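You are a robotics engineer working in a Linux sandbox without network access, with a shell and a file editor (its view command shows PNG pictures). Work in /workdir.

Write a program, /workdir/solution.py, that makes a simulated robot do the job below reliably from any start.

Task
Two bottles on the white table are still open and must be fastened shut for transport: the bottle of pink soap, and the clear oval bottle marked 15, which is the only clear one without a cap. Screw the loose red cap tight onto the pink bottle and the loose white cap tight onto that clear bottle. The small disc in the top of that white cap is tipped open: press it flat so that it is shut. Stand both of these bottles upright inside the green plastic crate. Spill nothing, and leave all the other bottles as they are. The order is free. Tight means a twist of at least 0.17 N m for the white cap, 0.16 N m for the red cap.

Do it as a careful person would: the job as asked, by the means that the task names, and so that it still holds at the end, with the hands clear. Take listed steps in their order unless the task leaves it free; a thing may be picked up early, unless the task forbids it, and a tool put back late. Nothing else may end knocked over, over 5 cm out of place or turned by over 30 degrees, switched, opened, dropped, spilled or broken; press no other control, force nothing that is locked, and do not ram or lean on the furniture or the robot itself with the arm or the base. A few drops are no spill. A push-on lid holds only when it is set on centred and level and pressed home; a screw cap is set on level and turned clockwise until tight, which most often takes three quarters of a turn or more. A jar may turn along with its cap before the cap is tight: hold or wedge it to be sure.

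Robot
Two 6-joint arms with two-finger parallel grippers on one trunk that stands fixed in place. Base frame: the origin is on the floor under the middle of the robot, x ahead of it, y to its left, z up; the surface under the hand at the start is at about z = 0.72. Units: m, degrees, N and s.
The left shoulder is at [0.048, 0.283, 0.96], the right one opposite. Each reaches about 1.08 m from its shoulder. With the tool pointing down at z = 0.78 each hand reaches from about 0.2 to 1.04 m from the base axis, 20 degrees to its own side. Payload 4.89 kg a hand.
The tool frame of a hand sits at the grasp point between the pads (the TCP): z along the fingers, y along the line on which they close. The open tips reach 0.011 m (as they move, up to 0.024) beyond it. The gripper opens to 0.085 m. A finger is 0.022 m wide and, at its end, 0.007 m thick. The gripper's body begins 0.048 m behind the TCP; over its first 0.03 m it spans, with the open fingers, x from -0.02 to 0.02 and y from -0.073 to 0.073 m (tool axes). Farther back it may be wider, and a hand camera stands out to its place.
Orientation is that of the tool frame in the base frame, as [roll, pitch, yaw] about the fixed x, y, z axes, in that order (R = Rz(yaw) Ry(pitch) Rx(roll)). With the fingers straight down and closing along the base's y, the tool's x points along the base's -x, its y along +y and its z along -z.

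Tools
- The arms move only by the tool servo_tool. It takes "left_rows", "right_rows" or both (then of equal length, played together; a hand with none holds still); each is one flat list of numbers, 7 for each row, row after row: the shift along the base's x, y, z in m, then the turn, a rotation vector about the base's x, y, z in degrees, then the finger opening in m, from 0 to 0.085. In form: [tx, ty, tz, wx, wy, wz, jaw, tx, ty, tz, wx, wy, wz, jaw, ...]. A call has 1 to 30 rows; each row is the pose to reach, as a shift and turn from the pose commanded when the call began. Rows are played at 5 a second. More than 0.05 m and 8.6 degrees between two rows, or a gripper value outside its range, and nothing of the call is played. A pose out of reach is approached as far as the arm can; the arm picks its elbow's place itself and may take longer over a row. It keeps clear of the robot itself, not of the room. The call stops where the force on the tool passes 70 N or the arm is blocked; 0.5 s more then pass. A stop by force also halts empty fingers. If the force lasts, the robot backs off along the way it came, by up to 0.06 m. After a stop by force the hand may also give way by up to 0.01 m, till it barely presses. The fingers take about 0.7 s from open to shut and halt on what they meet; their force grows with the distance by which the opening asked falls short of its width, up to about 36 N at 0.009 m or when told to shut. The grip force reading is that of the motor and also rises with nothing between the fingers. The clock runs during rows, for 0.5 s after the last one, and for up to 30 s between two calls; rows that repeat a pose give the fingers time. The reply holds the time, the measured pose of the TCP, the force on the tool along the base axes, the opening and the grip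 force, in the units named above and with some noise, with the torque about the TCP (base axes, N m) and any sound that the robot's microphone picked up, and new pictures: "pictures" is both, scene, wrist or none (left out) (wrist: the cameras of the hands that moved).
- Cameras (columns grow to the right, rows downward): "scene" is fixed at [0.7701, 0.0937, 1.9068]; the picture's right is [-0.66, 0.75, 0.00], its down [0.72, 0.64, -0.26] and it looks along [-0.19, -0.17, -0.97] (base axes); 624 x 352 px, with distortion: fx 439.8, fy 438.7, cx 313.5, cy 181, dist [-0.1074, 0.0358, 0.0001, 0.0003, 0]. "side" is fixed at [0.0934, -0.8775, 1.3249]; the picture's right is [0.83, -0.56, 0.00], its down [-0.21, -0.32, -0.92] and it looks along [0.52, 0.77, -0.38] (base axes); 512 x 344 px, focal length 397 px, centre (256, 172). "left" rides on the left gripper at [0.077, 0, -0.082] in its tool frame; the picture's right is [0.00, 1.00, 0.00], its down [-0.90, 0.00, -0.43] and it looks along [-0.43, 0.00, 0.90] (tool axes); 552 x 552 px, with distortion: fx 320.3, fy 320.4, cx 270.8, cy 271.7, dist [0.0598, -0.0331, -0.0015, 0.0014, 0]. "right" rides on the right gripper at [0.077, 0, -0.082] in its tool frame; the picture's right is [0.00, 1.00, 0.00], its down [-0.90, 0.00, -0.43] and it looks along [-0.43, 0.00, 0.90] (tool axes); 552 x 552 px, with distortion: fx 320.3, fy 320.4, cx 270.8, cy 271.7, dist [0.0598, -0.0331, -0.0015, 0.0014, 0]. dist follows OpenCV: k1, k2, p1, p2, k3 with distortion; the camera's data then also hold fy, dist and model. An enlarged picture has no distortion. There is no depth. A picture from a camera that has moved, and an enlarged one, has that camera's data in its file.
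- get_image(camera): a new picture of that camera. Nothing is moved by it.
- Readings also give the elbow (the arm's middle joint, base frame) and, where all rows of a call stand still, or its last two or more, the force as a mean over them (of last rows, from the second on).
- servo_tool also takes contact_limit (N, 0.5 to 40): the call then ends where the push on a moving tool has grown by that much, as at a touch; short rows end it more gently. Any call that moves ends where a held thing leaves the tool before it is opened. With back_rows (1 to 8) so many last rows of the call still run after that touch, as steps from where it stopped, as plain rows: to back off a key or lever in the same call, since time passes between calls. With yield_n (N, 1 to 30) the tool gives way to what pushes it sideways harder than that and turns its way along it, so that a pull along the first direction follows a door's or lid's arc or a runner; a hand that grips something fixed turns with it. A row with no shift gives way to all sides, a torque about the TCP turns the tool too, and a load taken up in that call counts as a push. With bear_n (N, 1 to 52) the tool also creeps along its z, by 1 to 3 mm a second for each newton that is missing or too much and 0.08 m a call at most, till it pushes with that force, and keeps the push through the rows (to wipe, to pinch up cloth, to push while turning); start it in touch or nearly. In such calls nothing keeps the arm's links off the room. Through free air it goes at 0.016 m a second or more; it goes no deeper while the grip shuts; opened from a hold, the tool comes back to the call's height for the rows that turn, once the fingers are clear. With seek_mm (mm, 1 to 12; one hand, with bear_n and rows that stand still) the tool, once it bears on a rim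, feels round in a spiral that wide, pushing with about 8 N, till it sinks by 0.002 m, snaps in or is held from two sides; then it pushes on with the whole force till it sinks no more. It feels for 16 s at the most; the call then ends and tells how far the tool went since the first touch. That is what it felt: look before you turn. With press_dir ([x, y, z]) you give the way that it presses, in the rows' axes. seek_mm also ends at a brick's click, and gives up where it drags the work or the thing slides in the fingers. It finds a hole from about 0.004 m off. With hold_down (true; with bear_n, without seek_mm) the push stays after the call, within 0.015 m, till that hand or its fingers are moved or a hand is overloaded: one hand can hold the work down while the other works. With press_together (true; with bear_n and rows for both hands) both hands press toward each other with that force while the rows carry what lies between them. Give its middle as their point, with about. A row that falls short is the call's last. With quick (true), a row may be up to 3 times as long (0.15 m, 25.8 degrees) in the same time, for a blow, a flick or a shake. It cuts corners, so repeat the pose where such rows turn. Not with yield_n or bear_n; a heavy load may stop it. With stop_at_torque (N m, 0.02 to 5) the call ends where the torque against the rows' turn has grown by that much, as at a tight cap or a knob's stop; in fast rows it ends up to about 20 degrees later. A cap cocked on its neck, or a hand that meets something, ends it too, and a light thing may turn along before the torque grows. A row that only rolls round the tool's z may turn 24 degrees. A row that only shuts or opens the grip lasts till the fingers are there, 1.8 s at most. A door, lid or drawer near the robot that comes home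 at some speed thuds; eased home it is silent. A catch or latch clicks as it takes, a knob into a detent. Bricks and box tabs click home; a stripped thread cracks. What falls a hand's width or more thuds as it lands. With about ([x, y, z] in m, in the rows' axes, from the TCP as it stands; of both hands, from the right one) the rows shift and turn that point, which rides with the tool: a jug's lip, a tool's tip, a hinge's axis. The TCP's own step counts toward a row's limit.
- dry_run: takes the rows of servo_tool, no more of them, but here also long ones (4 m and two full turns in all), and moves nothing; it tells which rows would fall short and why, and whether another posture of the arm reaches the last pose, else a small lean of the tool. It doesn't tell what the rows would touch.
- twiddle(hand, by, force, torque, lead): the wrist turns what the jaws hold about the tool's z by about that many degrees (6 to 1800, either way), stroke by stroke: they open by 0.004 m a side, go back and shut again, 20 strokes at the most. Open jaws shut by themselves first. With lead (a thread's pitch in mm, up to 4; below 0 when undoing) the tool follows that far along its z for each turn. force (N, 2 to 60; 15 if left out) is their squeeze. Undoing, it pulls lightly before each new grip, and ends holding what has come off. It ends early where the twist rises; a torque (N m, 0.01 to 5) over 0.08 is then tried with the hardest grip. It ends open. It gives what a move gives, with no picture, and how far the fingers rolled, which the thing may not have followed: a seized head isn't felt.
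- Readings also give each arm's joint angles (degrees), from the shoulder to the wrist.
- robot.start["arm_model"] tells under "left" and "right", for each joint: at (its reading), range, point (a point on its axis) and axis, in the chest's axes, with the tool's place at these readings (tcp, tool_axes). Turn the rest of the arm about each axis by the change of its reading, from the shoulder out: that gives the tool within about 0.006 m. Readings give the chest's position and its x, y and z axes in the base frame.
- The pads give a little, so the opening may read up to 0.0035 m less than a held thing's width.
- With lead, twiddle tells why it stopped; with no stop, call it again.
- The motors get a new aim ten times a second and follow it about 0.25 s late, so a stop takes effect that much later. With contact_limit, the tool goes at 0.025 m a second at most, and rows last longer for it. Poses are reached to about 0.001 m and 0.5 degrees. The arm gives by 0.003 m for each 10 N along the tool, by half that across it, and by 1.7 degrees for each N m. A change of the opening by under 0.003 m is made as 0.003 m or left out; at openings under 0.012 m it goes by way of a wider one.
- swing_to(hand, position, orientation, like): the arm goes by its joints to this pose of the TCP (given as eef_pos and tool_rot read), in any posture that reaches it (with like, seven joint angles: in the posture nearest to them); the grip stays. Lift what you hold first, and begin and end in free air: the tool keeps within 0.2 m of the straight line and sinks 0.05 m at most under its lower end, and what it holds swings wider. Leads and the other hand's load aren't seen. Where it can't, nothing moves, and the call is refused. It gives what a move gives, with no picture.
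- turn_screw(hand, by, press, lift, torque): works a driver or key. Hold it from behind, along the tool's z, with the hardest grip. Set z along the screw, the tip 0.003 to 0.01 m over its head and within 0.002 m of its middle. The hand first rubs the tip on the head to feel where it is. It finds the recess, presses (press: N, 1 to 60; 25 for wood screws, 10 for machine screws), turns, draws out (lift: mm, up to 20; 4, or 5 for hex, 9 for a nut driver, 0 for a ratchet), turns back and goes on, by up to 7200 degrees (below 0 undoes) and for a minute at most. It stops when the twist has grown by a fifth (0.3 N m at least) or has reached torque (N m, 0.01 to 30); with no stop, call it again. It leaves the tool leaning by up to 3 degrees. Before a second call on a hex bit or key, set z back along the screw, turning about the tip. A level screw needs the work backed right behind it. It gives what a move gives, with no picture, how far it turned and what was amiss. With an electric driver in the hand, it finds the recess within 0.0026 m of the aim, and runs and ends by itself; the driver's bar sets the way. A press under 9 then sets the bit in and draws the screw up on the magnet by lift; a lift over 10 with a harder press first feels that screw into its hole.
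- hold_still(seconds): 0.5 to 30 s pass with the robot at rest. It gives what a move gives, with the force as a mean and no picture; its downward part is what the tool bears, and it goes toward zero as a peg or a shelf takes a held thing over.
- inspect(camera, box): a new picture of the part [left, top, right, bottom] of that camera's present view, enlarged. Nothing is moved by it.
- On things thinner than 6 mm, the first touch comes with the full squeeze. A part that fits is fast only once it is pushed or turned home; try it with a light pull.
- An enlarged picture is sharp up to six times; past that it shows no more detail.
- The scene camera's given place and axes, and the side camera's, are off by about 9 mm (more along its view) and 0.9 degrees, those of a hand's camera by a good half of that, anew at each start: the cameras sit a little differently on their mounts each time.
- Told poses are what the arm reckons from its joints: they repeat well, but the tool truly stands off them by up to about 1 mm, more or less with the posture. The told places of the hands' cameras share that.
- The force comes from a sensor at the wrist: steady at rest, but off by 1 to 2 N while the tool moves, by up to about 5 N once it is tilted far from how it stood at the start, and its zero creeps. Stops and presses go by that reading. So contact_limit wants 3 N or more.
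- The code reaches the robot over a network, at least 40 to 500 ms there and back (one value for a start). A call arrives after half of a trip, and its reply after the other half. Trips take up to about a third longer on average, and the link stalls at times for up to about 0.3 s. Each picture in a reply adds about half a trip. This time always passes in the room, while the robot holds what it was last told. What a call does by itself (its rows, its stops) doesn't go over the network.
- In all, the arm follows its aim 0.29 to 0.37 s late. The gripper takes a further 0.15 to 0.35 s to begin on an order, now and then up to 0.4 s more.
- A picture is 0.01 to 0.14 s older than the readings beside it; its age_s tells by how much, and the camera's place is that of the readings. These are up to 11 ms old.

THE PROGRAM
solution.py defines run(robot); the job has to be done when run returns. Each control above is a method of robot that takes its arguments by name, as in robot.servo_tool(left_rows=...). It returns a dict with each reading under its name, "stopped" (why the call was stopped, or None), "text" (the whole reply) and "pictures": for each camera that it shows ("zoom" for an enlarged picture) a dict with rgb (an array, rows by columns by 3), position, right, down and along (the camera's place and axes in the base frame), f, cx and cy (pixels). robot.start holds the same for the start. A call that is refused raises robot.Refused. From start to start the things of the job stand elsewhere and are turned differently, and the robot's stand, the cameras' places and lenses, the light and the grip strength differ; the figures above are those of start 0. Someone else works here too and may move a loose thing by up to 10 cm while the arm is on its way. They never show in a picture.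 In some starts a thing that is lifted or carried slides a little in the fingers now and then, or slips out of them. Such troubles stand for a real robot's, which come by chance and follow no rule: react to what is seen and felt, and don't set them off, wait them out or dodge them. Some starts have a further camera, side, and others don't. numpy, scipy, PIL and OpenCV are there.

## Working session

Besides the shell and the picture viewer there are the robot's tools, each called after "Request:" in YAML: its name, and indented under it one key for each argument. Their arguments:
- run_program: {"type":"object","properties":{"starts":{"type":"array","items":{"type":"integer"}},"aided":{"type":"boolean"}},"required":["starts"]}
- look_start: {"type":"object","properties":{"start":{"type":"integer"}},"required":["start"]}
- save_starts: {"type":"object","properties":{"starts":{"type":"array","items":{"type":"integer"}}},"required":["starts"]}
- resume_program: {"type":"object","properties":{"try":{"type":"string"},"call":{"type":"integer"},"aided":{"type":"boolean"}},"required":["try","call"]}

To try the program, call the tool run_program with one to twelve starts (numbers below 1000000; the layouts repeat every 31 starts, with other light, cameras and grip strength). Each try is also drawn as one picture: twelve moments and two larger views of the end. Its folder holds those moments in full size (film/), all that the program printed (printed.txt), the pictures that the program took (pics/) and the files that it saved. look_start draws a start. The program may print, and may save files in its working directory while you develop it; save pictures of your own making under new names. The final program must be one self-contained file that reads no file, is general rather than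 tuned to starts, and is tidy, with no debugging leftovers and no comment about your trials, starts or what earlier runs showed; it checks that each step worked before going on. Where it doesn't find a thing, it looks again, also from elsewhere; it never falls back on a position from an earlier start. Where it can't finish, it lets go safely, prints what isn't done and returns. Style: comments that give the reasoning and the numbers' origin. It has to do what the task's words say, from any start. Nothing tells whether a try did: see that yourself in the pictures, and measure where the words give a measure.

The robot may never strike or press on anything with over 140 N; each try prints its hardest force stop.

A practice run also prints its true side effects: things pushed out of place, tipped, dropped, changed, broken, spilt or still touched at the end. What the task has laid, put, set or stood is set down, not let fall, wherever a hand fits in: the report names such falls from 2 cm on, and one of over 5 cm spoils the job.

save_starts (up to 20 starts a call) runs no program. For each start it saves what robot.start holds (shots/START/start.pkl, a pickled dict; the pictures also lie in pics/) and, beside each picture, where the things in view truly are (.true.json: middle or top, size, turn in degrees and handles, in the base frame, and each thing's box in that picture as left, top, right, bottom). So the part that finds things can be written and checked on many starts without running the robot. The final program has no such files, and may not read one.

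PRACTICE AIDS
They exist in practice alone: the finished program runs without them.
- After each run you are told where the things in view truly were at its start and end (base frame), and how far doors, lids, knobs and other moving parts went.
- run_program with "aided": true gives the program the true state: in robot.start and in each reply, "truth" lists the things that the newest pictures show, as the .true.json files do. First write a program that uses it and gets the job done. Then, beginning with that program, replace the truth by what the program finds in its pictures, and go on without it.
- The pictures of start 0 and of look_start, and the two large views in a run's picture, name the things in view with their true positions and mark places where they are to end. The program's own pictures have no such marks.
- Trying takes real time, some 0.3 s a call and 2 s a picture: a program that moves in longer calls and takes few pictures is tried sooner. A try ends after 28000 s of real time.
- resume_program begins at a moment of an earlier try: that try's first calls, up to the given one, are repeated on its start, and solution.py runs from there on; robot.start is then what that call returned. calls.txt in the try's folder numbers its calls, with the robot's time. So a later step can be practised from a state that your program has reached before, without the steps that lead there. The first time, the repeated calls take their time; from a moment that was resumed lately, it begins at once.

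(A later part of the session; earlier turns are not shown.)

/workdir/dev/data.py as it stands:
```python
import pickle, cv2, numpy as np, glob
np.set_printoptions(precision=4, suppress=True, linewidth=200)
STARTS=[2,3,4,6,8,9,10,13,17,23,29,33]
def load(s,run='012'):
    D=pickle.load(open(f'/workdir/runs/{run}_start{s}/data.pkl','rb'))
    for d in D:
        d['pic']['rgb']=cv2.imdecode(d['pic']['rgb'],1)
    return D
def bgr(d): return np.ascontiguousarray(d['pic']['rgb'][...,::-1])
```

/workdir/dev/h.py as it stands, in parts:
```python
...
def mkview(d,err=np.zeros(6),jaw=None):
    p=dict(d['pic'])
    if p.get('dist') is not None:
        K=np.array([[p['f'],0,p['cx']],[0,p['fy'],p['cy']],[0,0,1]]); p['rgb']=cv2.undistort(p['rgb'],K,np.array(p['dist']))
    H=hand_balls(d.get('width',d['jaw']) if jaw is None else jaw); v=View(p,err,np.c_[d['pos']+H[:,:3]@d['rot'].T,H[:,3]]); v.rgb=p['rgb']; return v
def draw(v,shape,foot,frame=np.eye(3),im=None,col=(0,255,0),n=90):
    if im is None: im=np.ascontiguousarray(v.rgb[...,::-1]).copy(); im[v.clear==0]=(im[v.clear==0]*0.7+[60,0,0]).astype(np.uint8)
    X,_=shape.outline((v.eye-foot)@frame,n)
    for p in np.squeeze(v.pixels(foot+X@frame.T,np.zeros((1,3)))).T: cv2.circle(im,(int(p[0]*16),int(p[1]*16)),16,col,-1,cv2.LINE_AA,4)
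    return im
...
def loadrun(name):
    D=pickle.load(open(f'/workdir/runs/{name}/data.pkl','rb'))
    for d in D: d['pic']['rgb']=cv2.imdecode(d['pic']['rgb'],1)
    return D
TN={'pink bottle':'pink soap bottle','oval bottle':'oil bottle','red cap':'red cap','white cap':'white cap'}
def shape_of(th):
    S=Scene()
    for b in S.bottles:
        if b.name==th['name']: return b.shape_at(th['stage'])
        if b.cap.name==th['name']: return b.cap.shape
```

Request:
run_program:
  starts: [113,114,115,116,117,118,119,120,121,122,123,124]
  aided: true

```text
start 113: the program ran to its end; ended at 580 s after 343 calls; force stops 0; side effects: none; picture: runs/018_start113/film.png
truly, at the start (base frame, m): pink soap bottle middle [0.564, 0.121, 0.792], turned -13.0 degrees; oil bottle middle [0.661, 0.379, 0.797], turned -72.0 degrees; first oil bottle press disc middle [0.45, 0.17, 0.745], turned to 22.0 degrees (shut 0.0, open 22.0); plastic crate middle [0.531, -0.386, 0.805], turned -164.0 degrees
truly, at the end (base frame, m): pink soap bottle middle [0.596, -0.365, 0.804], turned 177.0 degrees; oil bottle middle [0.461, -0.405, 0.809], turned 89.0 degrees; first oil bottle press disc middle [0.461, -0.405, 0.894], turned to 0.0 degrees (shut 0.0, open 22.0); plastic crate middle [0.531, -0.386, 0.805], turned -164.0 degrees; white cap middle [0.461, -0.405, 0.88], turned 5.0 degrees; red cap middle [0.596, -0.365, 0.87], turned 28.0 degrees
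truly, parts that move: first oil bottle press disc turns from 0 (shut) to 22 (open) degrees: 22 at the start, 0 to 22 on the way, 0 at the end; second oil bottle press disc turns from 0 (shut) to 22 (open) degrees: 0 at the start, 0 to 0 on the way, 0 at the end; third oil bottle press disc turns from 0 (shut) to 22 (open) degrees: 0 at the start, 0 to 0 on the way, 0 at the end; near sanitiser bottle press disc turns from 0 (shut) to 22 (open) degrees: 14 at the start, 14 to 14 on the way, 14 at the end; fourth oil bottle press disc turns from 0 (shut) to 22 (open) degrees: 0 at the start, 0 to 0 on the way, 0 at the end
Starting over from a fresh look: the right arm stopped in row 5 (right hand): the held thing left the tool; the commanded pose is now the measured one.
   t 455.9 pic 56 ['work', 'put_in_crate', 'carry', 'move', 'play']
Both bottles are shut and stand in the crate.
t 579.8 cpu 21 pics 80

start 114: the program ran to its end; ended at 453 s after 315 calls; force stops 0; side effects: none; picture: runs/018_start114/film.png
truly, at the start (base frame, m): pink soap bottle middle [0.632, 0.039, 0.792], turned 123.0 degrees; oil bottle middle [0.43, 0.312, 0.797], turned 46.0 degrees; first oil bottle press disc middle [0.5, 0.22, 0.745], turned to 22.0 degrees (shut 0.0, open 22.0); plastic crate middle [0.61, -0.265, 0.805], turned 107.0 degrees; white cap middle [0.5, 0.22, 0.731], turned -90.0 degrees
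truly, at the end (base frame, m): pink soap bottle middle [0.628, -0.331, 0.804], turned -46.0 degrees; oil bottle middle [0.587, -0.198, 0.809], turned -93.0 degrees; first oil bottle press disc middle [0.587, -0.198, 0.894], turned to 0.6 degrees (shut 0.0, open 22.0); plastic crate middle [0.61, -0.265, 0.805], turned 107.0 degrees
truly, parts that move: first oil bottle press disc turns from 0 (shut) to 22 (open) degrees: 22 at the start, -0 to 22 on the way, 0.6 at the end; third oil bottle press disc turns from 0 (shut) to 22 (open) degrees: 0 at the start, 0 to 0 on the way, 0 at the end; second oil bottle press disc turns from 0 (shut) to 22 (open) degrees: 0 at the start, 0 to 0 on the way, 0 at the end; far sanitiser bottle press disc turns from 0 (shut) to 22 (open) degrees: 0 at the start, 0 to 0 on the way, 0 at the end
Both bottles are shut and stand in the crate.
t 452.8 cpu 15 pics 66

start 115: the program ran to its end; ended at 569 s after 409 calls; force stops 0; side effects: none; picture: runs/018_start115/film.png
truly, at the start (base frame, m): pink soap bottle middle [0.562, 0.063, 0.792], turned 118.0 degrees; oil bottle middle [0.384, 0.303, 0.797], turned -15.0 degrees; first oil bottle press disc middle [0.45, 0.22, 0.745], turned to 22.0 degrees (shut 0.0, open 22.0); plastic crate middle [0.54, -0.282, 0.805], turned -77.0 degrees
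truly, at the end (base frame, m): pink soap bottle middle [0.564, 0.061, 0.792], turned -49.0 degrees; oil bottle middle [0.384, 0.303, 0.797], turned -15.0 degrees; first oil bottle press disc middle [0.45, 0.22, 0.745], turned to 22.0 degrees (shut 0.0, open 22.0); plastic crate middle [0.54, -0.282, 0.805], turned -77.0 degrees
truly, parts that move: first oil bottle press disc turns from 0 (shut) to 22 (open) degrees: 22 at the start, 22 to 22 on the way, 22 at the end; third oil bottle press disc turns from 0 (shut) to 22 (open) degrees: 0 at the start, 0 to 0 on the way, 0 at the end; second oil bottle press disc turns from 0 (shut) to 22 (open) degrees: 0 at the start, 0 to 0 on the way, 0 at the end; far sanitiser bottle press disc turns from 0 (shut) to 22 (open) degrees: 0 at the start, 0 to 0 on the way, 0 at the end
Starting over from a fresh look: the oval bottle has been moved.
   t 123.2 pic 26 ['work', 'put_cap_on', 'take_cap', 'look_round']
Starting over from a fresh look: the oval bottle has been moved.
   t 172.2 pic 42 ['work', 'put_cap_on', 'take_cap', 'look_round']
Starting over from a fresh look: the oval bottle has been moved.
   t 221.9 pic 58 ['work', 'put_cap_on', 'take_cap', 'look_round']
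Starting over from a fresh look: the oval bottle has been moved.
   t 274.0 pic 74 ['work', 'put_cap_on', 'take_cap', 'look_round']
Starting over from a fresh look: the oval bottle has been moved.
   t 325.9 pic 90 ['work', 'put_cap_on', 'take_cap', 'look_round']
Starting over from a fresh look: the oval bottle has been moved.
   t 372.4 pic 106 ['work', 'put_cap_on', 'take_cap', 'look_round']
Starting over from a fresh look: the oval bottle has been moved.
   t 419.3 pic 122 ['work', 'put_cap_on', 'take_cap', 'look_round']
Starting over from a fresh look: the oval bottle has been moved.
   t 471.0 pic 138 ['work', 'put_cap_on', 'take_cap', 'look_round']
Starting over from a fresh look: the oval bottle has been moved.
   t 516.5 pic 154 ['work', 'put_cap_on', 'take_cap', 'look_round']
Starting over from a fresh look: the oval bottle has been moved.
   t 565.8 pic 170 ['work', 'put_cap_on', 'take_cap', 'look_round']
Not done for the pink bottle: tighten its cap, stand it in the crate.
Not done for the oval bottle: put its cap on, screw its cap down, tighten its cap, shut its disc, stand it in the crate.
t 568.8 cpu 47 pics 170

start 116: the program ran to its end; ended at 470 s after 307 calls; force stops 0; side effects: none; picture: runs/018_start116/film.png
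truly, at the start (base frame, m): pink soap bottle middle [0.649, 0.159, 0.792], turned 6.0 degrees; oil bottle middle [0.515, 0.174, 0.797], turned -125.0 degrees; first oil bottle press disc middle [0.45, 0.17, 0.745], turned to 22.0 degrees (shut 0.0, open 22.0); plastic crate middle [0.576, -0.371, 0.805], turned -11.0 degrees; white cap middle [0.45, 0.17, 0.731], turned -90.0 degrees; near sanitiser bottle press disc middle [0.961, 0.272, 0.882], turned to 14.0 degrees (shut 0.0, open 22.0)
truly, at the end (base frame, m): pink soap bottle middle [0.506, -0.359, 0.804], turned -160.0 degrees; oil bottle middle [0.643, -0.385, 0.809], turned 87.0 degrees; first oil bottle press disc middle [0.643, -0.385, 0.894], turned to 0.8 degrees (shut 0.0, open 22.0); plastic crate middle [0.576, -0.371, 0.805], turned -11.0 degrees; red cap middle [0.506, -0.359, 0.87], turned 34.0 degrees
truly, parts that move: first oil bottle press disc turns from 0 (shut) to 22 (open) degrees: 22 at the start, 0 to 22 on the way, 0.8 at the end; near sanitiser bottle press disc turns from 0 (shut) to 22 (open) degrees: 14 at the start, 14 to 14 on the way, 14 at the end; second oil bottle press disc turns from 0 (shut) to 22 (open) degrees: 0 at the start, 0 to 0 on the way, 0 at the end; third oil bottle press disc turns from 0 (shut) to 22 (open) degrees: 0 at the start, 0 to 0 on the way, 0 at the end; fourth oil bottle press disc turns from 0 (shut) to 22 (open) degrees: 0 at the start, 0 to 0 on the way, 0 at the end
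Both bottles are shut and stand in the crate.
t 470.2 cpu 16 pics 66

start 117: the program ran to its end; ended at 781 s after 461 calls; force stops 0; side effects: soap was dropped, not set down; picture: runs/018_start117/film.png
truly, at the start (base frame, m): pink soap bottle middle [0.588, 0.076, 0.792], turned -126.0 degrees; oil bottle middle [0.711, 0.164, 0.797], turned 101.0 degrees; first oil bottle press disc middle [0.5, 0.22, 0.745], turned to 22.0 degrees (shut 0.0, open 22.0); plastic crate middle [0.681, -0.334, 0.805], turned 102.0 degrees
truly, at the end (base frame, m): pink soap bottle middle [0.55, 0.098, 0.794], turned 66.0 degrees; oil bottle middle [0.666, -0.268, 0.809], turned -88.0 degrees; first oil bottle press disc middle [0.666, -0.268, 0.894], turned to 0.0 degrees (shut 0.0, open 22.0); plastic crate middle [0.681, -0.334, 0.805], turned 102.0 degrees
truly, parts that move: first oil bottle press disc turns from 0 (shut) to 22 (open) degrees: 22 at the start, 0 to 22 on the way, 0 at the end; second oil bottle press disc turns from 0 (shut) to 22 (open) degrees: 0 at the start, 0 to 0 on the way, 0 at the end; third oil bottle press disc turns from 0 (shut) to 22 (open) degrees: 0 at the start, 0 to 0 on the way, 0 at the end; eighth oil bottle press disc turns from 0 (shut) to 22 (open) degrees: 0 at the start, 0 to 0 on the way, 0 at the end; far sanitiser bottle press disc turns from 0 (shut) to 22 (open) degrees: 0 at the start, 0 to 0 on the way, 0 at the end; ninth oil bottle press disc turns from 0 (shut) to 22 (open) degrees: 0 at the start, 0 to 0 on the way, 0 at the end; near sanitiser bottle press disc turns from 0 (shut) to 22 (open) degrees: 14 at the start, 14 to 14 on the way, 14 at the end
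Starting over from a fresh look: the right arm stopped in row 6 (right hand): the held thing left the tool; the commanded pose is now the measured one.
   t 495.5 pic 66 ['work', 'put_in_crate', 'carry', 'move', 'play']
Starting over from a fresh look: the pink bottle was not found.
   t 530.0 pic 78 ['survey', 'find']
Starting over from a fresh look: the pink bottle was not found.
   t 552.8 pic 84 ['survey', 'find']
Starting over from a fresh look: the pink bottle was not found.
   t 580.5 pic 90 ['survey', 'find']
Starting over from a fresh look: the pink bottle was not found.
   t 617.2 pic 99 ['survey', 'find']
Starting over from a fresh look: the pink bottle was not found.
   t 640.5 pic 105 ['survey', 'find']
Starting over from a fresh look: the pink bottle was not found.
   t 676.6 pic 114 ['survey', 'find']
Starting over from a fresh look: the pink bottle was not found.
   t 711.9 pic 123 ['survey', 'find']
Starting over from a fresh look: the pink bottle was not found.
   t 736.7 pic 129 ['survey', 'find']
Starting over from a fresh look: the pink bottle was not found.
   t 773.3 pic 138 ['survey', 'find']
Not done for the pink bottle: stand it in the crate.
Not done for the oval bottle: the last check that it stands in the crate.
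t 780.5 cpu 58 pics 138

start 118: the program ran to its end; ended at 443 s after 290 calls; force stops 0; side effects: none; picture: runs/018_start118/film.png
truly, at the start (base frame, m): pink soap bottle middle [0.537, 0.214, 0.792], turned -111.0 degrees; oil bottle middle [0.662, 0.4, 0.797], turned -116.0 degrees; first oil bottle press disc middle [0.45, 0.27, 0.745], turned to 22.0 degrees (shut 0.0, open 22.0); plastic crate middle [0.635, -0.28, 0.805], turned -78.0 degrees
truly, at the end (base frame, m): pink soap bottle middle [0.619, -0.213, 0.804], turned 80.0 degrees; oil bottle middle [0.653, -0.349, 0.809], turned 88.0 degrees; first oil bottle press disc middle [0.653, -0.349, 0.894], turned to 0.0 degrees (shut 0.0, open 22.0); plastic crate middle [0.635, -0.28, 0.805], turned -78.0 degrees
truly, parts that move: first oil bottle press disc turns from 0 (shut) to 22 (open) degrees: 22 at the start, -0 to 22 on the way, 0 at the end; second oil bottle press disc turns from 0 (shut) to 22 (open) degrees: 0 at the start, 0 to 0 on the way, 0 at the end; near sanitiser bottle press disc turns from 0 (shut) to 22 (open) degrees: 14 at the start, 14 to 14 on the way, 14 at the end; fourth oil bottle press disc turns from 0 (shut) to 22 (open) degrees: 0 at the start, 0 to 0 on the way, 0 at the end; third oil bottle press disc turns from 0 (shut) to 22 (open) degrees: 0 at the start, 0 to 0 on the way, 0 at the end
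Both bottles are shut and stand in the crate.
t 442.7 cpu 16 pics 65

start 119: the program ran to its end; ended at 574 s after 383 calls; force stops 0; side effects: none; picture: runs/018_start119/film.png
truly, at the start (base frame, m): pink soap bottle middle [0.544, 0.011, 0.792], turned -166.0 degrees; oil bottle middle [0.584, 0.322, 0.797], turned 122.0 degrees; first oil bottle press disc middle [0.5, 0.22, 0.745], turned to 22.0 degrees (shut 0.0, open 22.0); plastic crate middle [0.725, -0.352, 0.805], turned 93.0 degrees
truly, at the end (base frame, m): pink soap bottle middle [0.545, 0.01, 0.792], turned 27.0 degrees; oil bottle middle [0.584, 0.322, 0.797], turned 122.0 degrees; first oil bottle press disc middle [0.5, 0.22, 0.745], turned to 22.0 degrees (shut 0.0, open 22.0); plastic crate middle [0.725, -0.352, 0.805], turned 93.0 degrees
truly, parts that move: first oil bottle press disc turns from 0 (shut) to 22 (open) degrees: 22 at the start, 22 to 22 on the way, 22 at the end; near sanitiser bottle press disc turns from 0 (shut) to 22 (open) degrees: 14 at the start, 14 to 14 on the way, 14 at the end
Starting over from a fresh look: the oval bottle has been moved.
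   t 118.8 pic 26 ['work', 'put_cap_on', 'take_cap', 'look_round']
Starting over from a fresh look: the oval bottle has been moved.
   t 169.3 pic 42 ['work', 'put_cap_on', 'take_cap', 'look_round']
Starting over from a fresh look: the green crate was not found.
   t 185.7 pic 48 ['survey', 'find_crate']
Starting over from a fresh look: the white cap was not found.
   t 270.3 pic 75 ['survey', 'find']
Starting over from a fresh look: the oval bottle has been moved.
   t 329.0 pic 91 ['work', 'put_cap_on', 'take_cap', 'look_round']
Starting over from a fresh look: the green crate was not found.
   t 347.3 pic 97 ['survey', 'find_crate']
Starting over from a fresh look: the oval bottle has been moved.
   t 422.9 pic 119 ['work', 'put_cap_on', 'take_cap', 'look_round']
Starting over from a fresh look: the oval bottle has been moved.
   t 470.5 pic 135 ['work', 'put_cap_on', 'take_cap', 'look_round']
Starting over from a fresh look: the green crate was not found.
   t 487.1 pic 141 ['survey', 'find_crate']
Starting over from a fresh look: the white cap was not found.
   t 568.5 pic 168 ['survey', 'find']
Not done for the pink bottle: tighten its cap, stand it in the crate.
Not done for the oval bottle: put its cap on, screw its cap down, tighten its cap, shut its disc, stand it in the crate.
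t 573.9 cpu 112 pics 168

start 120: the program ran to its end; ended at 473 s after 304 calls; force stops 0; side effects: none; picture: runs/018_start120/film.png
truly, at the start (base frame, m): pink soap bottle middle [0.674, -0.028, 0.792], turned -49.0 degrees; oil bottle middle [0.448, 0.279, 0.797], turned 124.0 degrees; first oil bottle press disc middle [0.45, 0.17, 0.745], turned to 22.0 degrees (shut 0.0, open 22.0); plastic crate middle [0.651, -0.379, 0.805], turned -145.0 degrees; white cap middle [0.45, 0.17, 0.731], turned -90.0 degrees; red cap middle [0.46, 0.03, 0.73], turned -90.0 degrees
truly, at the end (base frame, m): pink soap bottle middle [0.706, -0.333, 0.804], turned 143.0 degrees; oil bottle middle [0.591, -0.417, 0.809], turned -86.0 degrees; first oil bottle press disc middle [0.591, -0.417, 0.894], turned to 0.0 degrees (shut 0.0, open 22.0); plastic crate middle [0.651, -0.379, 0.805], turned -145.0 degrees; white cap middle [0.591, -0.417, 0.88], turned -13.0 degrees
truly, parts that move: first oil bottle press disc turns from 0 (shut) to 22 (open) degrees: 22 at the start, 0 to 22 on the way, 0 at the end; third oil bottle press disc turns from 0 (shut) to 22 (open) degrees: 0 at the start, 0 to 0 on the way, 0 at the end; second oil bottle press disc turns from 0 (shut) to 22 (open) degrees: 0 at the start, 0 to 0 on the way, 0 at the end; far sanitiser bottle press disc turns from 0 (shut) to 22 (open) degrees: 0 at the start, 0 to 0 on the way, 0 at the end; eighth oil bottle press disc turns from 0 (shut) to 22 (open) degrees: 0 at the start, 0 to 0 on the way, 0 at the end; near sanitiser bottle press disc turns from 0 (shut) to 22 (open) degrees: 14 at the start, 14 to 14 on the way, 14 at the end; ninth oil bottle press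 disc turns from 0 (shut) to 22 (open) degrees: 0 at the start, 0 to 0 on the way, 0 at the end
Both bottles are shut and stand in the crate.
t 473.3 cpu 15 pics 66

start 121: the program ran to its end; ended at 480 s after 323 calls; force stops 0; side effects: none; picture: runs/018_start121/film.png
truly, at the start (base frame, m): pink soap bottle middle [0.632, 0.184, 0.792], turned 24.0 degrees; oil bottle middle [0.622, 0.284, 0.797], turned 109.0 degrees; first oil bottle press disc middle [0.45, 0.27, 0.745], turned to 22.0 degrees (shut 0.0, open 22.0); plastic crate middle [0.597, -0.167, 0.805], turned -75.0 degrees
truly, at the end (base frame, m): pink soap bottle middle [0.578, -0.1, 0.804], turned -143.0 degrees; oil bottle middle [0.611, -0.235, 0.809], turned -91.0 degrees; first oil bottle press disc middle [0.611, -0.235, 0.894], turned to 0.0 degrees (shut 0.0, open 22.0); plastic crate middle [0.597, -0.167, 0.805], turned -75.0 degrees
truly, parts that move: first oil bottle press disc turns from 0 (shut) to 22 (open) degrees: 22 at the start, -0 to 22 on the way, 0 at the end; second oil bottle press disc turns from 0 (shut) to 22 (open) degrees: 0 at the start, 0 to 0 on the way, 0 at the end; third oil bottle press disc turns from 0 (shut) to 22 (open) degrees: 0 at the start, 0 to 0 on the way, 0 at the end; near sanitiser bottle press disc turns from 0 (shut) to 22 (open) degrees: 14 at the start, 14 to 14 on the way, 14 at the end; far sanitiser bottle press disc turns from 0 (shut) to 22 (open) degrees: 0 at the start, 0 to 0 on the way, 0 at the end; eighth oil bottle press disc turns from 0 (shut) to 22 (open) degrees: 0 at the start, 0 to 0 on the way, 0 at the end; ninth oil bottle press disc turns from 0 (shut) to 22 (open) degrees: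 0 at the start, 0 to 0 on the way, 0 at the end
Both bottles are shut and stand in the crate.
t 479.8 cpu 17 pics 72

start 122: the program ran to its end; ended at 462 s after 314 calls; force stops 0; side effects: none; picture: runs/018_start122/film.png
truly, at the start (base frame, m): pink soap bottle middle [0.526, 0.001, 0.792], turned 1.0 degrees; oil bottle middle [0.44, 0.134, 0.797], turned 14.0 degrees; first oil bottle press disc middle [0.45, 0.22, 0.745], turned to 22.0 degrees (shut 0.0, open 22.0); plastic crate middle [0.562, -0.252, 0.805], turned -175.0 degrees; white cap middle [0.45, 0.22, 0.731], turned -90.0 degrees
truly, at the end (base frame, m): pink soap bottle middle [0.632, -0.246, 0.804], turned -170.0 degrees; oil bottle middle [0.492, -0.258, 0.809], turned -87.0 degrees; first oil bottle press disc middle [0.492, -0.258, 0.894], turned to 0.0 degrees (shut 0.0, open 22.0); plastic crate middle [0.562, -0.252, 0.805], turned -175.0 degrees
truly, parts that move: first oil bottle press disc turns from 0 (shut) to 22 (open) degrees: 22 at the start, 0 to 22 on the way, 0 at the end; third oil bottle press disc turns from 0 (shut) to 22 (open) degrees: 0 at the start, 0 to 0 on the way, 0 at the end; second oil bottle press disc turns from 0 (shut) to 22 (open) degrees: 0 at the start, 0 to 0 on the way, 0 at the end; eighth oil bottle press disc turns from 0 (shut) to 22 (open) degrees: 0 at the start, 0 to 0 on the way, 0 at the end
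Both bottles are shut and stand in the crate.
t 462.1 cpu 18 pics 66

start 123: the program ran to its end; ended at 451 s after 294 calls; force stops 0; side effects: none; picture: runs/018_start123/film.png
truly, at the start (base frame, m): pink soap bottle middle [0.6, 0.108, 0.792], turned -43.0 degrees; oil bottle middle [0.523, 0.405, 0.797], turned -166.0 degrees; first oil bottle press disc middle [0.5, 0.27, 0.745], turned to 22.0 degrees (shut 0.0, open 22.0); plastic crate middle [0.679, -0.155, 0.805], turned -86.0 degrees
truly, at the end (base frame, m): pink soap bottle middle [0.676, -0.087, 0.804], turned 146.0 degrees; oil bottle middle [0.684, -0.226, 0.809], turned 86.0 degrees; first oil bottle press disc middle [0.684, -0.226, 0.894], turned to 0.4 degrees (shut 0.0, open 22.0); plastic crate middle [0.679, -0.155, 0.805], turned -86.0 degrees
truly, parts that move: first oil bottle press disc turns from 0 (shut) to 22 (open) degrees: 22 at the start, 0.2 to 22 on the way, 0.4 at the end; third oil bottle press disc turns from 0 (shut) to 22 (open) degrees: 0 at the start, 0 to 0 on the way, 0 at the end; second oil bottle press disc turns from 0 (shut) to 22 (open) degrees: 0 at the start, 0 to 0 on the way, 0 at the end; eighth oil bottle press disc turns from 0 (shut) to 22 (open) degrees: 0 at the start, 0 to 0 on the way, 0 at the end; far sanitiser bottle press disc turns from 0 (shut) to 22 (open) degrees: 0 at the start, 0 to 0 on the way, 0 at the end
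Both bottles are shut and stand in the crate.
t 450.6 cpu 15 pics 65

start 124: the program ran to its end; ended at 603 s after 389 calls; force stops 0; side effects: none; picture: runs/018_start124/film.png
truly, at the start (base frame, m): pink soap bottle middle [0.676, 0.056, 0.792], turned 94.0 degrees; oil bottle middle [0.443, 0.268, 0.797], turned 116.0 degrees; first oil bottle press disc middle [0.5, 0.22, 0.745], turned to 22.0 degrees (shut 0.0, open 22.0); plastic crate middle [0.676, -0.277, 0.805], turned 20.0 degrees
truly, at the end (base frame, m): pink soap bottle middle [0.741, -0.256, 0.804], turned -74.0 degrees; oil bottle middle [0.608, -0.302, 0.809], turned -88.0 degrees; first oil bottle press disc middle [0.608, -0.302, 0.894], turned to 0.0 degrees (shut 0.0, open 22.0); plastic crate middle [0.676, -0.277, 0.805], turned 20.0 degrees
truly, parts that move: first oil bottle press disc turns from 0 (shut) to 22 (open) degrees: 22 at the start, -0 to 22 on the way, 0 at the end; second oil bottle press disc turns from 0 (shut) to 22 (open) degrees: 0 at the start, 0 to 0 on the way, 0 at the end; third oil bottle press disc turns from 0 (shut) to 22 (open) degrees: 0 at the start, 0 to 0 on the way, 0 at the end; far sanitiser bottle press disc turns from 0 (shut) to 22 (open) degrees: 0 at the start, 0 to 0 on the way, 0 at the end; eighth oil bottle press disc turns from 0 (shut) to 22 (open) degrees: 0 at the start, 0 to 0 on the way, 0 at the end; first empty oval bottle press disc turns from 0 (shut) to 22 (open) degrees: 0 at the start, 0 to 0 on the way, 0 at the end; second empty oval bottle press disc turns from 0 (shut) to 22 (open) degrees: 0 at the start, 0 to 0 on the way, 0 at the end; near sanitiser bottle press disc turns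 from 0 (shut) to 22 (open) degrees: 14 at the start, 14 to 14 on the way, 14 at the end
Starting over from a fresh look: the oval bottle was not found.
   t 79.4 pic 25 ['survey', 'find']
Both bottles are shut and stand in the crate.
t 603.4 cpu 43 pics 105
```

```bash
cd /workdir/runs; grep -h "round " 018_*/log.txt | awk '{print $3,$4,$5}' | sort | uniq -c | sort -k4 -n | tail -32; echo; grep -h "set on\|slide" 018_*/log.txt | cut -c8- ; echo; sed -n 1,45p 018_start124/log.txt
```

```text
      1 oval bottle 0.0
      1 pink bottle 0.02
      2 oval bottle 0.19
      1 oval bottle 0.21
      1 oval bottle 0.25
      1 oval bottle 0.28
      1 oval bottle 0.3
      1 oval bottle 0.35
      1 oval bottle 0.45
      1 oval bottle 0.63
      2 oval bottle 0.65
      1 oval bottle 0.66
      3 oval bottle 0.7
      2 oval bottle 0.71
      1 oval bottle 0.72
      3 oval bottle 0.73
      2 oval bottle 0.74

pic 20 follow_slide
slide red cap 0.94 [ 0.  -0.9 -0.9]
set on depth 12.6 aside [0. 0. 0.]
pic 29 follow_slide
slide white cap 0.75 [ 0.  -0.5  9.3]
set on depth 0.4 aside [0. 0. 0.]
set on depth 14.5 aside [1.1858 0.184  0.    ]
pic 20 follow_slide
slide red cap 0.95 [0.  0.6 0.3]
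set on depth 13.1 aside [0. 0. 0.]
pic 29 follow_slide
slide white cap 0.93 [-0.   0.7 -1.2]
set on depth -1.5 aside [0. 0. 0.]
set on depth -1.5 aside [1.1967 0.0883 0.    ]
set on depth 12.8 aside [-1.1967 -0.0883  0.    ]
pic 20 follow_slide
slide red cap 0.94 [ 0.   0.9 -0.3]
set on depth 12.5 aside [0. 0. 0.]
pic 20 follow_slide
slide red cap 0.78 [-0.   1.3 -1.2]
set on depth 11.4 aside [0. 0. 0.]
pic 41 follow_slide
slide white cap 0.68 [-0.2  0.9 -0.9]
set on depth 12.7 aside [0. 0. 0.]
pic 29 follow_slide
slide red cap 0.99 [ 0.  -0.8 -0.6]
set on depth 11.9 aside [0. 0. 0.]
pic 38 follow_slide
slide white cap 0.82 [ 0.   0.1 -1.5]
set on depth 12.0 aside [0. 0. 0.]
pic 20 follow_slide
slide red cap 0.93 [-0.  -0.5 -0.6]
set on depth 12.0 aside [0. 0. 0.]
pic 29 follow_slide
slide white cap 0.75 [-0.  -0.  -2.1]
set on depth 11.8 aside [0. 0. 0.]
pic 20 follow_slide
slide red cap 1.08 [-0.   1.2 -1.2]
set on depth 11.3 aside [0. 0. 0.]
pic 20 follow_slide
slide red cap 0.97 [ 0.   0.9 -0.3]
set on depth 12.6 aside [0. 0. 0.]
pic 29 follow_slide
slide white cap 0.94 [-0.   1.  -1.8]
set on depth 12.2 aside [0. 0. 0.]
pic 26 follow_slide
slide red cap 0.99 [-0.  -0.9 -0.3]
set on depth 12.5 aside [0. 0. 0.]
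pic 35 follow_slide
slide white cap 0.8 [-0.  -0.8 -0.9]
set on depth 13.0 aside [0. 0. 0.]
pic 20 follow_slide
slide white cap 0.75 [-0.  -0.  -0.3]
set on depth 13.4 aside [0. 0. 0.]
pic 40 follow_slide
slide red cap 1.07 [-0.  -0.5  0.3]
set on depth 12.7 aside [0. 0. 0.]
pic 20 follow_slide
slide red cap 0.82 [ 0.  -0.2 -1.2]
set on depth 11.4 aside [0. 0. 0.]
pic 29 follow_slide
slide white cap 0.84 [ 0.   0.1 -1.2]
set on depth 12.4 aside [0. 0. 0.]
pic 59 follow_slide
slide red cap 0.81 [-0.  -0.5  0. ]
set on depth 12.5 aside [0. 0. 0.]
pic 68 follow_slide
slide white cap 0.85 [ 0.   0.4 -0.6]
set on depth 13.1 aside [0. 0. 0.]

   7.0 pic 0 overview
   9.1 pic 1 overview
  11.1 pic 2 overview
  13.0 pic 3 overview
  13.0 crate 0.6 [ 0.674 -0.274  0.72 ] 20.0
  13.0 likely pink bottle 0.56
  13.0 candidate pink bottle [0.676 0.062 0.72 ] [0. 0. 1.]
  19.1 glance left pink bottle 0.81 [-2.7 -3.1  0.2] 7.0
  22.4 glance left pink bottle 0.81 [ 4.9 -5.  -1.2] 5.3
  25.7 glance left pink bottle 0.83 [-0.2 -0.2  0.1] 0.3
  25.7 circle 0.8105664
  25.7 bare 0.8105664 capped 0.6020313
  25.7 likely red cap 0.97
  25.7 candidate red cap [0.504 0.082 0.72 ] [0. 0. 1.]
  28.0 glance left red cap 0.96 [ 5.7 -1.9  1.2] 7.0
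  31.2 glance left red cap 1.0 [-1.1  0.9  0.7] 1.5
  33.6 glance left red cap 1.0 [-0.2 -0.3  0.2] 0.3
  33.6 circle 0.98186177
  33.6 likely oval bottle 0.3
  33.6 candidate oval bottle [ 0.416 -0.342  0.72 ] [0. 0. 1.]
  45.1 glance right oval bottle 0.19 [14.4 52.2 -6.2] 7.0
  45.1 glance right oval bottle 0.16 [-27.   26.3 -10.4] 7.0
  45.1 glance right oval bottle 0.15 [14.9 39.6  9. ] 7.0
  45.1 likely oval bottle 0.28
  45.1 candidate oval bottle [ 0.696 -0.094  0.72 ] [0. 0. 1.]
  58.3 glance left oval bottle 0.13 [ -3.9 -28.4  11.2] 7.0
  58.3 glance left oval bottle 0.11 [ -5.5 -28.9  10. ] 7.0
  58.3 glance left oval bottle 0.12 [ -5.5 -28.9  10. ] 7.0
  58.3 likely oval bottle 0.27
  58.3 likely oval bottle 0.25
  58.3 candidate oval bottle [0.412 0.59  0.72 ] [0. 0. 1.]
  63.5 glance left oval bottle 0.13 [-24.5  13.5 -13. ] 7.0
  63.5 glance left oval bottle 0.13 [-24.4   9.8 -11.4] 7.0
  63.5 glance left oval bottle 0.13 [ 5.  -6.5  3. ] 7.0
  63.5 likely oval bottle 0.25
  63.5 candidate oval bottle [ 0.684 -0.098  0.72 ] [0. 0. 1.]
  68.8 glance left oval bottle 0.15 [19.6  3.9 -7.9] 7.0
  68.8 glance left oval bottle 0.07 [ 13.6 -15.   -4.6] 7.0
  68.8 glance left oval bottle 0.14 [20.9  5.  -8.9] 7.0
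  68.8 likely oval bottle 0.25
  68.8 candidate oval bottle [ 0.488 -0.394  0.72 ] [0. 0. 1.]
  79.4 glance right oval bottle 0.21 [37.3  4.2 -7.5] 7.0
  79.4 glance right oval bottle 0.17 [29.8 22.2  1. ] 7.0
  79.4 glance right oval bottle 0.16 [29.9 22.2  1. ] 7.0
  79.4 likely oval bottle 0.24
```

View /workdir/runs/018_start117/film.png

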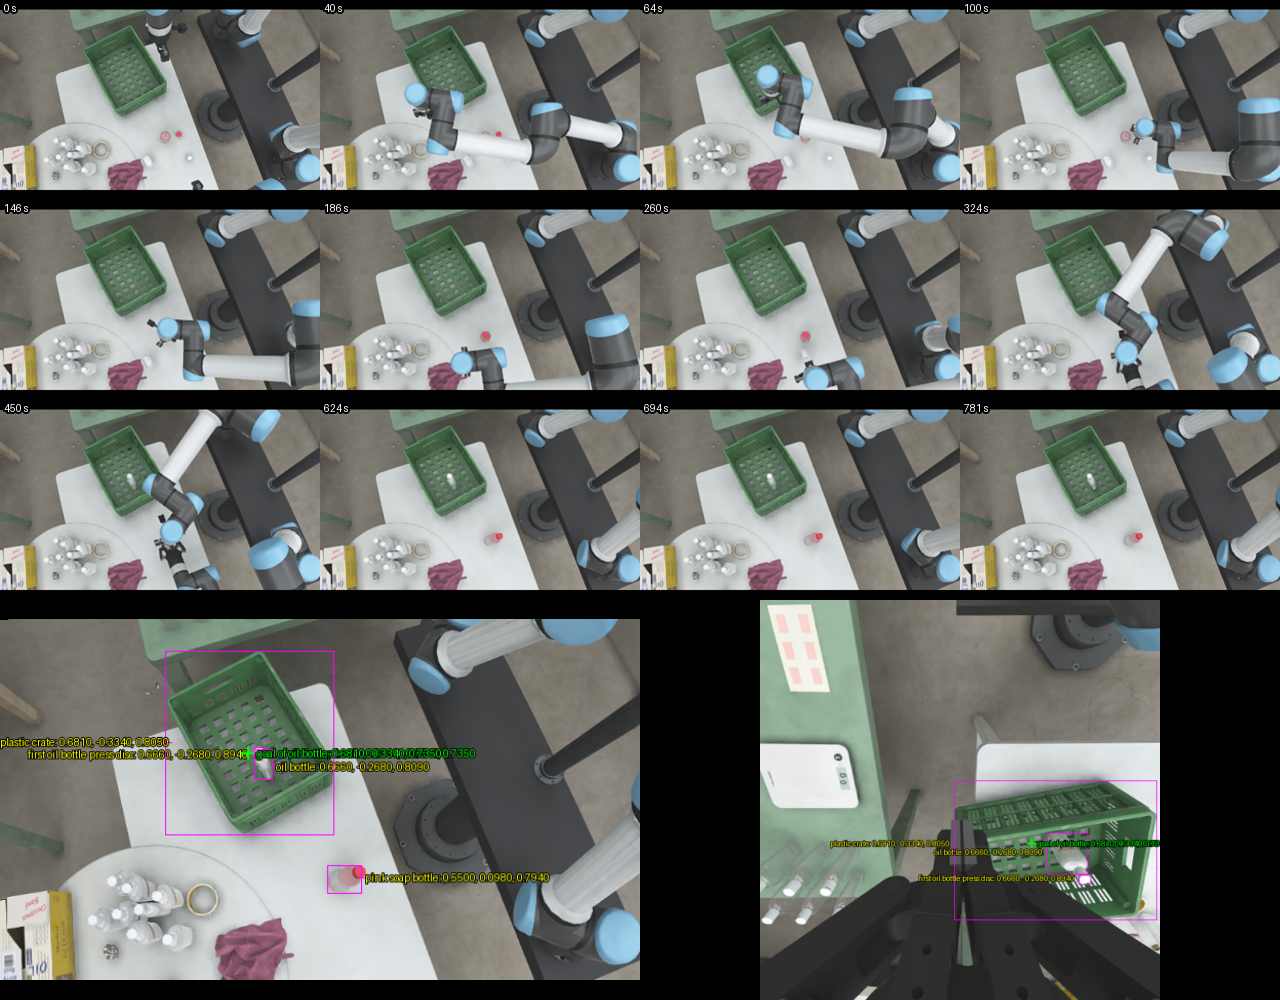

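```bash
cd /workdir/runs; awk '$1>480' 018_start117/log.txt | head -60; cd ../dev; cat > t14.py <<'E'
from h import *
D=loadrun(sys.argv[1]); idx=eval(sys.argv[2]); ims=[]
for i in idx:
    d=D[i]; v=mkview(d,d['err']); im=np.ascontiguousarray(v.rgb[...,::-1])
    if d['thing'] and d['thing']['foot'] is not None:
        im=draw(v,shape_of(d['thing']),d['thing']['foot'],d['thing']['frame'])
        print(i,d['tag'],d['thing']['name'],d['truth'].get(TN[d['thing']['name']]))
    im=cv2.resize(im,(500,500)); cv2.putText(im,f"{i} {d['tag']}",(5,20),0,0.6,(0,0,255),2); ims.append(im)
while len(ims)%4: ims.append(ims[0]*0)
cv2.imwrite('m1.png',np.vstack([np.hstack(ims[k:k+4]) for k in range(0,len(ims),4)]))
E
python3 t14.py 018_start117 "range(66,78)"
```

```text
 485.1 glance right pink bottle 0.69 [ 0.2 -0.2  0.8] 4.0
 493.5 weight pink bottle 2.5
 495.5 TROUBLE the right arm stopped in row 6 (right hand): the held thing left the tool; the commanded pose is now the measured one [ 0.3501  0.5494  1.2005 -0.1    -0.    ] [ 0.5831  0.0987  1.0214 34.3     0.    ]
 502.0 pic 66 overview
 504.4 pic 67 overview
 509.7 pic 68 overview
 512.2 pic 69 overview
 514.4 pic 70 overview
 517.6 pic 71 overview
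 517.6 crate 0.68 [ 0.678 -0.338  0.72 ] 101.5
 517.6 candidate pink bottle [0.5829 0.0985 0.72  ] [-0. -0.  1.]
 525.3 glance left pink bottle 0.12 [-11.1 -18.3  -7.7] 7.0
 525.3 glance left pink bottle 0.12 [-11.3 -18.9  -5.7] 7.0
 525.3 glance left pink bottle 0.12 [-11.2 -20.4  -4.4] 7.0
 525.3 likely pink bottle 0.19
 525.3 candidate pink bottle [0.52  0.098 0.72 ] [0. 0. 1.]
 530.0 glance left pink bottle 0.22 [20.7  0.   1. ] 7.0
 530.0 glance left pink bottle 0.21 [20.7  1.4 -0. ] 7.0
 530.0 glance left pink bottle 0.2 [21.   0.9  1.6] 7.0
 530.0 TROUBLE the pink bottle was not found [ 0.5198  0.0977  0.9694 99.1    -0.    ] [ 0.3505 -0.5504  1.1996 -0.3    -0.1   ]
 539.1 pic 78 overview
 541.3 pic 79 overview
 545.9 pic 80 overview
 548.3 pic 81 overview
 550.6 pic 82 overview
 552.8 pic 83 overview
 552.8 crate 0.68 [ 0.68  -0.336  0.72 ] 102.0
 552.8 TROUBLE the pink bottle was not found [ 0.3999 -0.2395  1.1196  0.0003 -0.1   ] [ 0.3498 -0.5506  1.1996 -0.3     0.    ]
 566.2 pic 84 overview
 568.5 pic 85 overview
 573.3 pic 86 overview
 575.8 pic 87 overview
 578.3 pic 88 overview
 580.5 pic 89 overview
 580.5 crate 0.73 [ 0.678 -0.336  0.72 ] 102.0
 580.5 TROUBLE the pink bottle was not found [ 0.4492 -0.2197  1.1999 -0.1    -0.1   ] [ 0.3505 -0.5502  1.1997  0.2007  0.2   ]
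 594.0 pic 90 overview
 596.2 pic 91 overview
 601.3 pic 92 overview
 603.8 pic 93 overview
 606.2 pic 94 overview
 608.4 pic 95 overview
 608.4 crate 0.68 [ 0.678 -0.338  0.72 ] 101.5
 608.4 likely pink bottle 0.19
 608.4 candidate pink bottle [0.52  0.098 0.72 ] [0. 0. 1.]
 617.2 glance left pink bottle 0.22 [20.9  1.1  1.8] 7.0
 617.2 glance left pink bottle 0.21 [20.9  1.3  1.4] 7.0
 617.2 glance left pink bottle 0.22 [20.8  1.3 -0.2] 7.0
 617.2 TROUBLE the pink bottle was not found [ 0.5207  0.0977  0.9701 98.9003  0.1   ] [ 0.3506 -0.5507  1.2003  0.2002  0.1   ]
 626.2 pic 99 overview
 628.5 pic 100 overview
 633.0 pic 101 overview
 635.6 pic 102 overview
 637.9 pic 103 overview
 640.5 pic 104 overview
 640.5 crate 0.69 [ 0.68  -0.336  0.72 ] 102.0
 640.5 TROUBLE the pink bottle was not found [ 0.4002 -0.2402  1.1201 -0.1995 -0.1   ] [ 0.3505 -0.5504  1.2003  0.2003  0.2   ]
 653.4 pic 105 overview
 655.7 pic 106 overview
 660.4 pic 107 overview
72 glance pink bottle {'name': 'pink soap bottle', 'centre': [0.55, 0.098, 0.794], 'size': [0.057, 0.057, 0.145], 'yaw': 66.0, 'tilt': 23, 'foot_top_z': [0.713, 0.875]}
73 glance pink bottle {'name': 'pink soap bottle', 'centre': [0.55, 0.098, 0.794], 'size': [0.057, 0.057, 0.145], 'yaw': 66.0, 'tilt': 23, 'foot_top_z': [0.713, 0.875]}
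74 glance pink bottle {'name': 'pink soap bottle', 'centre': [0.55, 0.098, 0.794], 'size': [0.057, 0.057, 0.145], 'yaw': 66.0, 'tilt': 23, 'foot_top_z': [0.713, 0.875]}
75 glance pink bottle {'name': 'pink soap bottle', 'centre': [0.55, 0.098, 0.794], 'size': [0.057, 0.057, 0.145], 'yaw': 66.0, 'tilt': 23, 'foot_top_z': [0.713, 0.875]}
76 glance pink bottle {'name': 'pink soap bottle', 'centre': [0.55, 0.098, 0.794], 'size': [0.057, 0.057, 0.145], 'yaw': 66.0, 'tilt': 23, 'foot_top_z': [0.713, 0.875]}
77 glance pink bottle {'name': 'pink soap bottle', 'centre': [0.55, 0.098, 0.794], 'size': [0.057, 0.057, 0.145], 'yaw': 66.0, 'tilt': 23, 'foot_top_z': [0.713, 0.875]}
```

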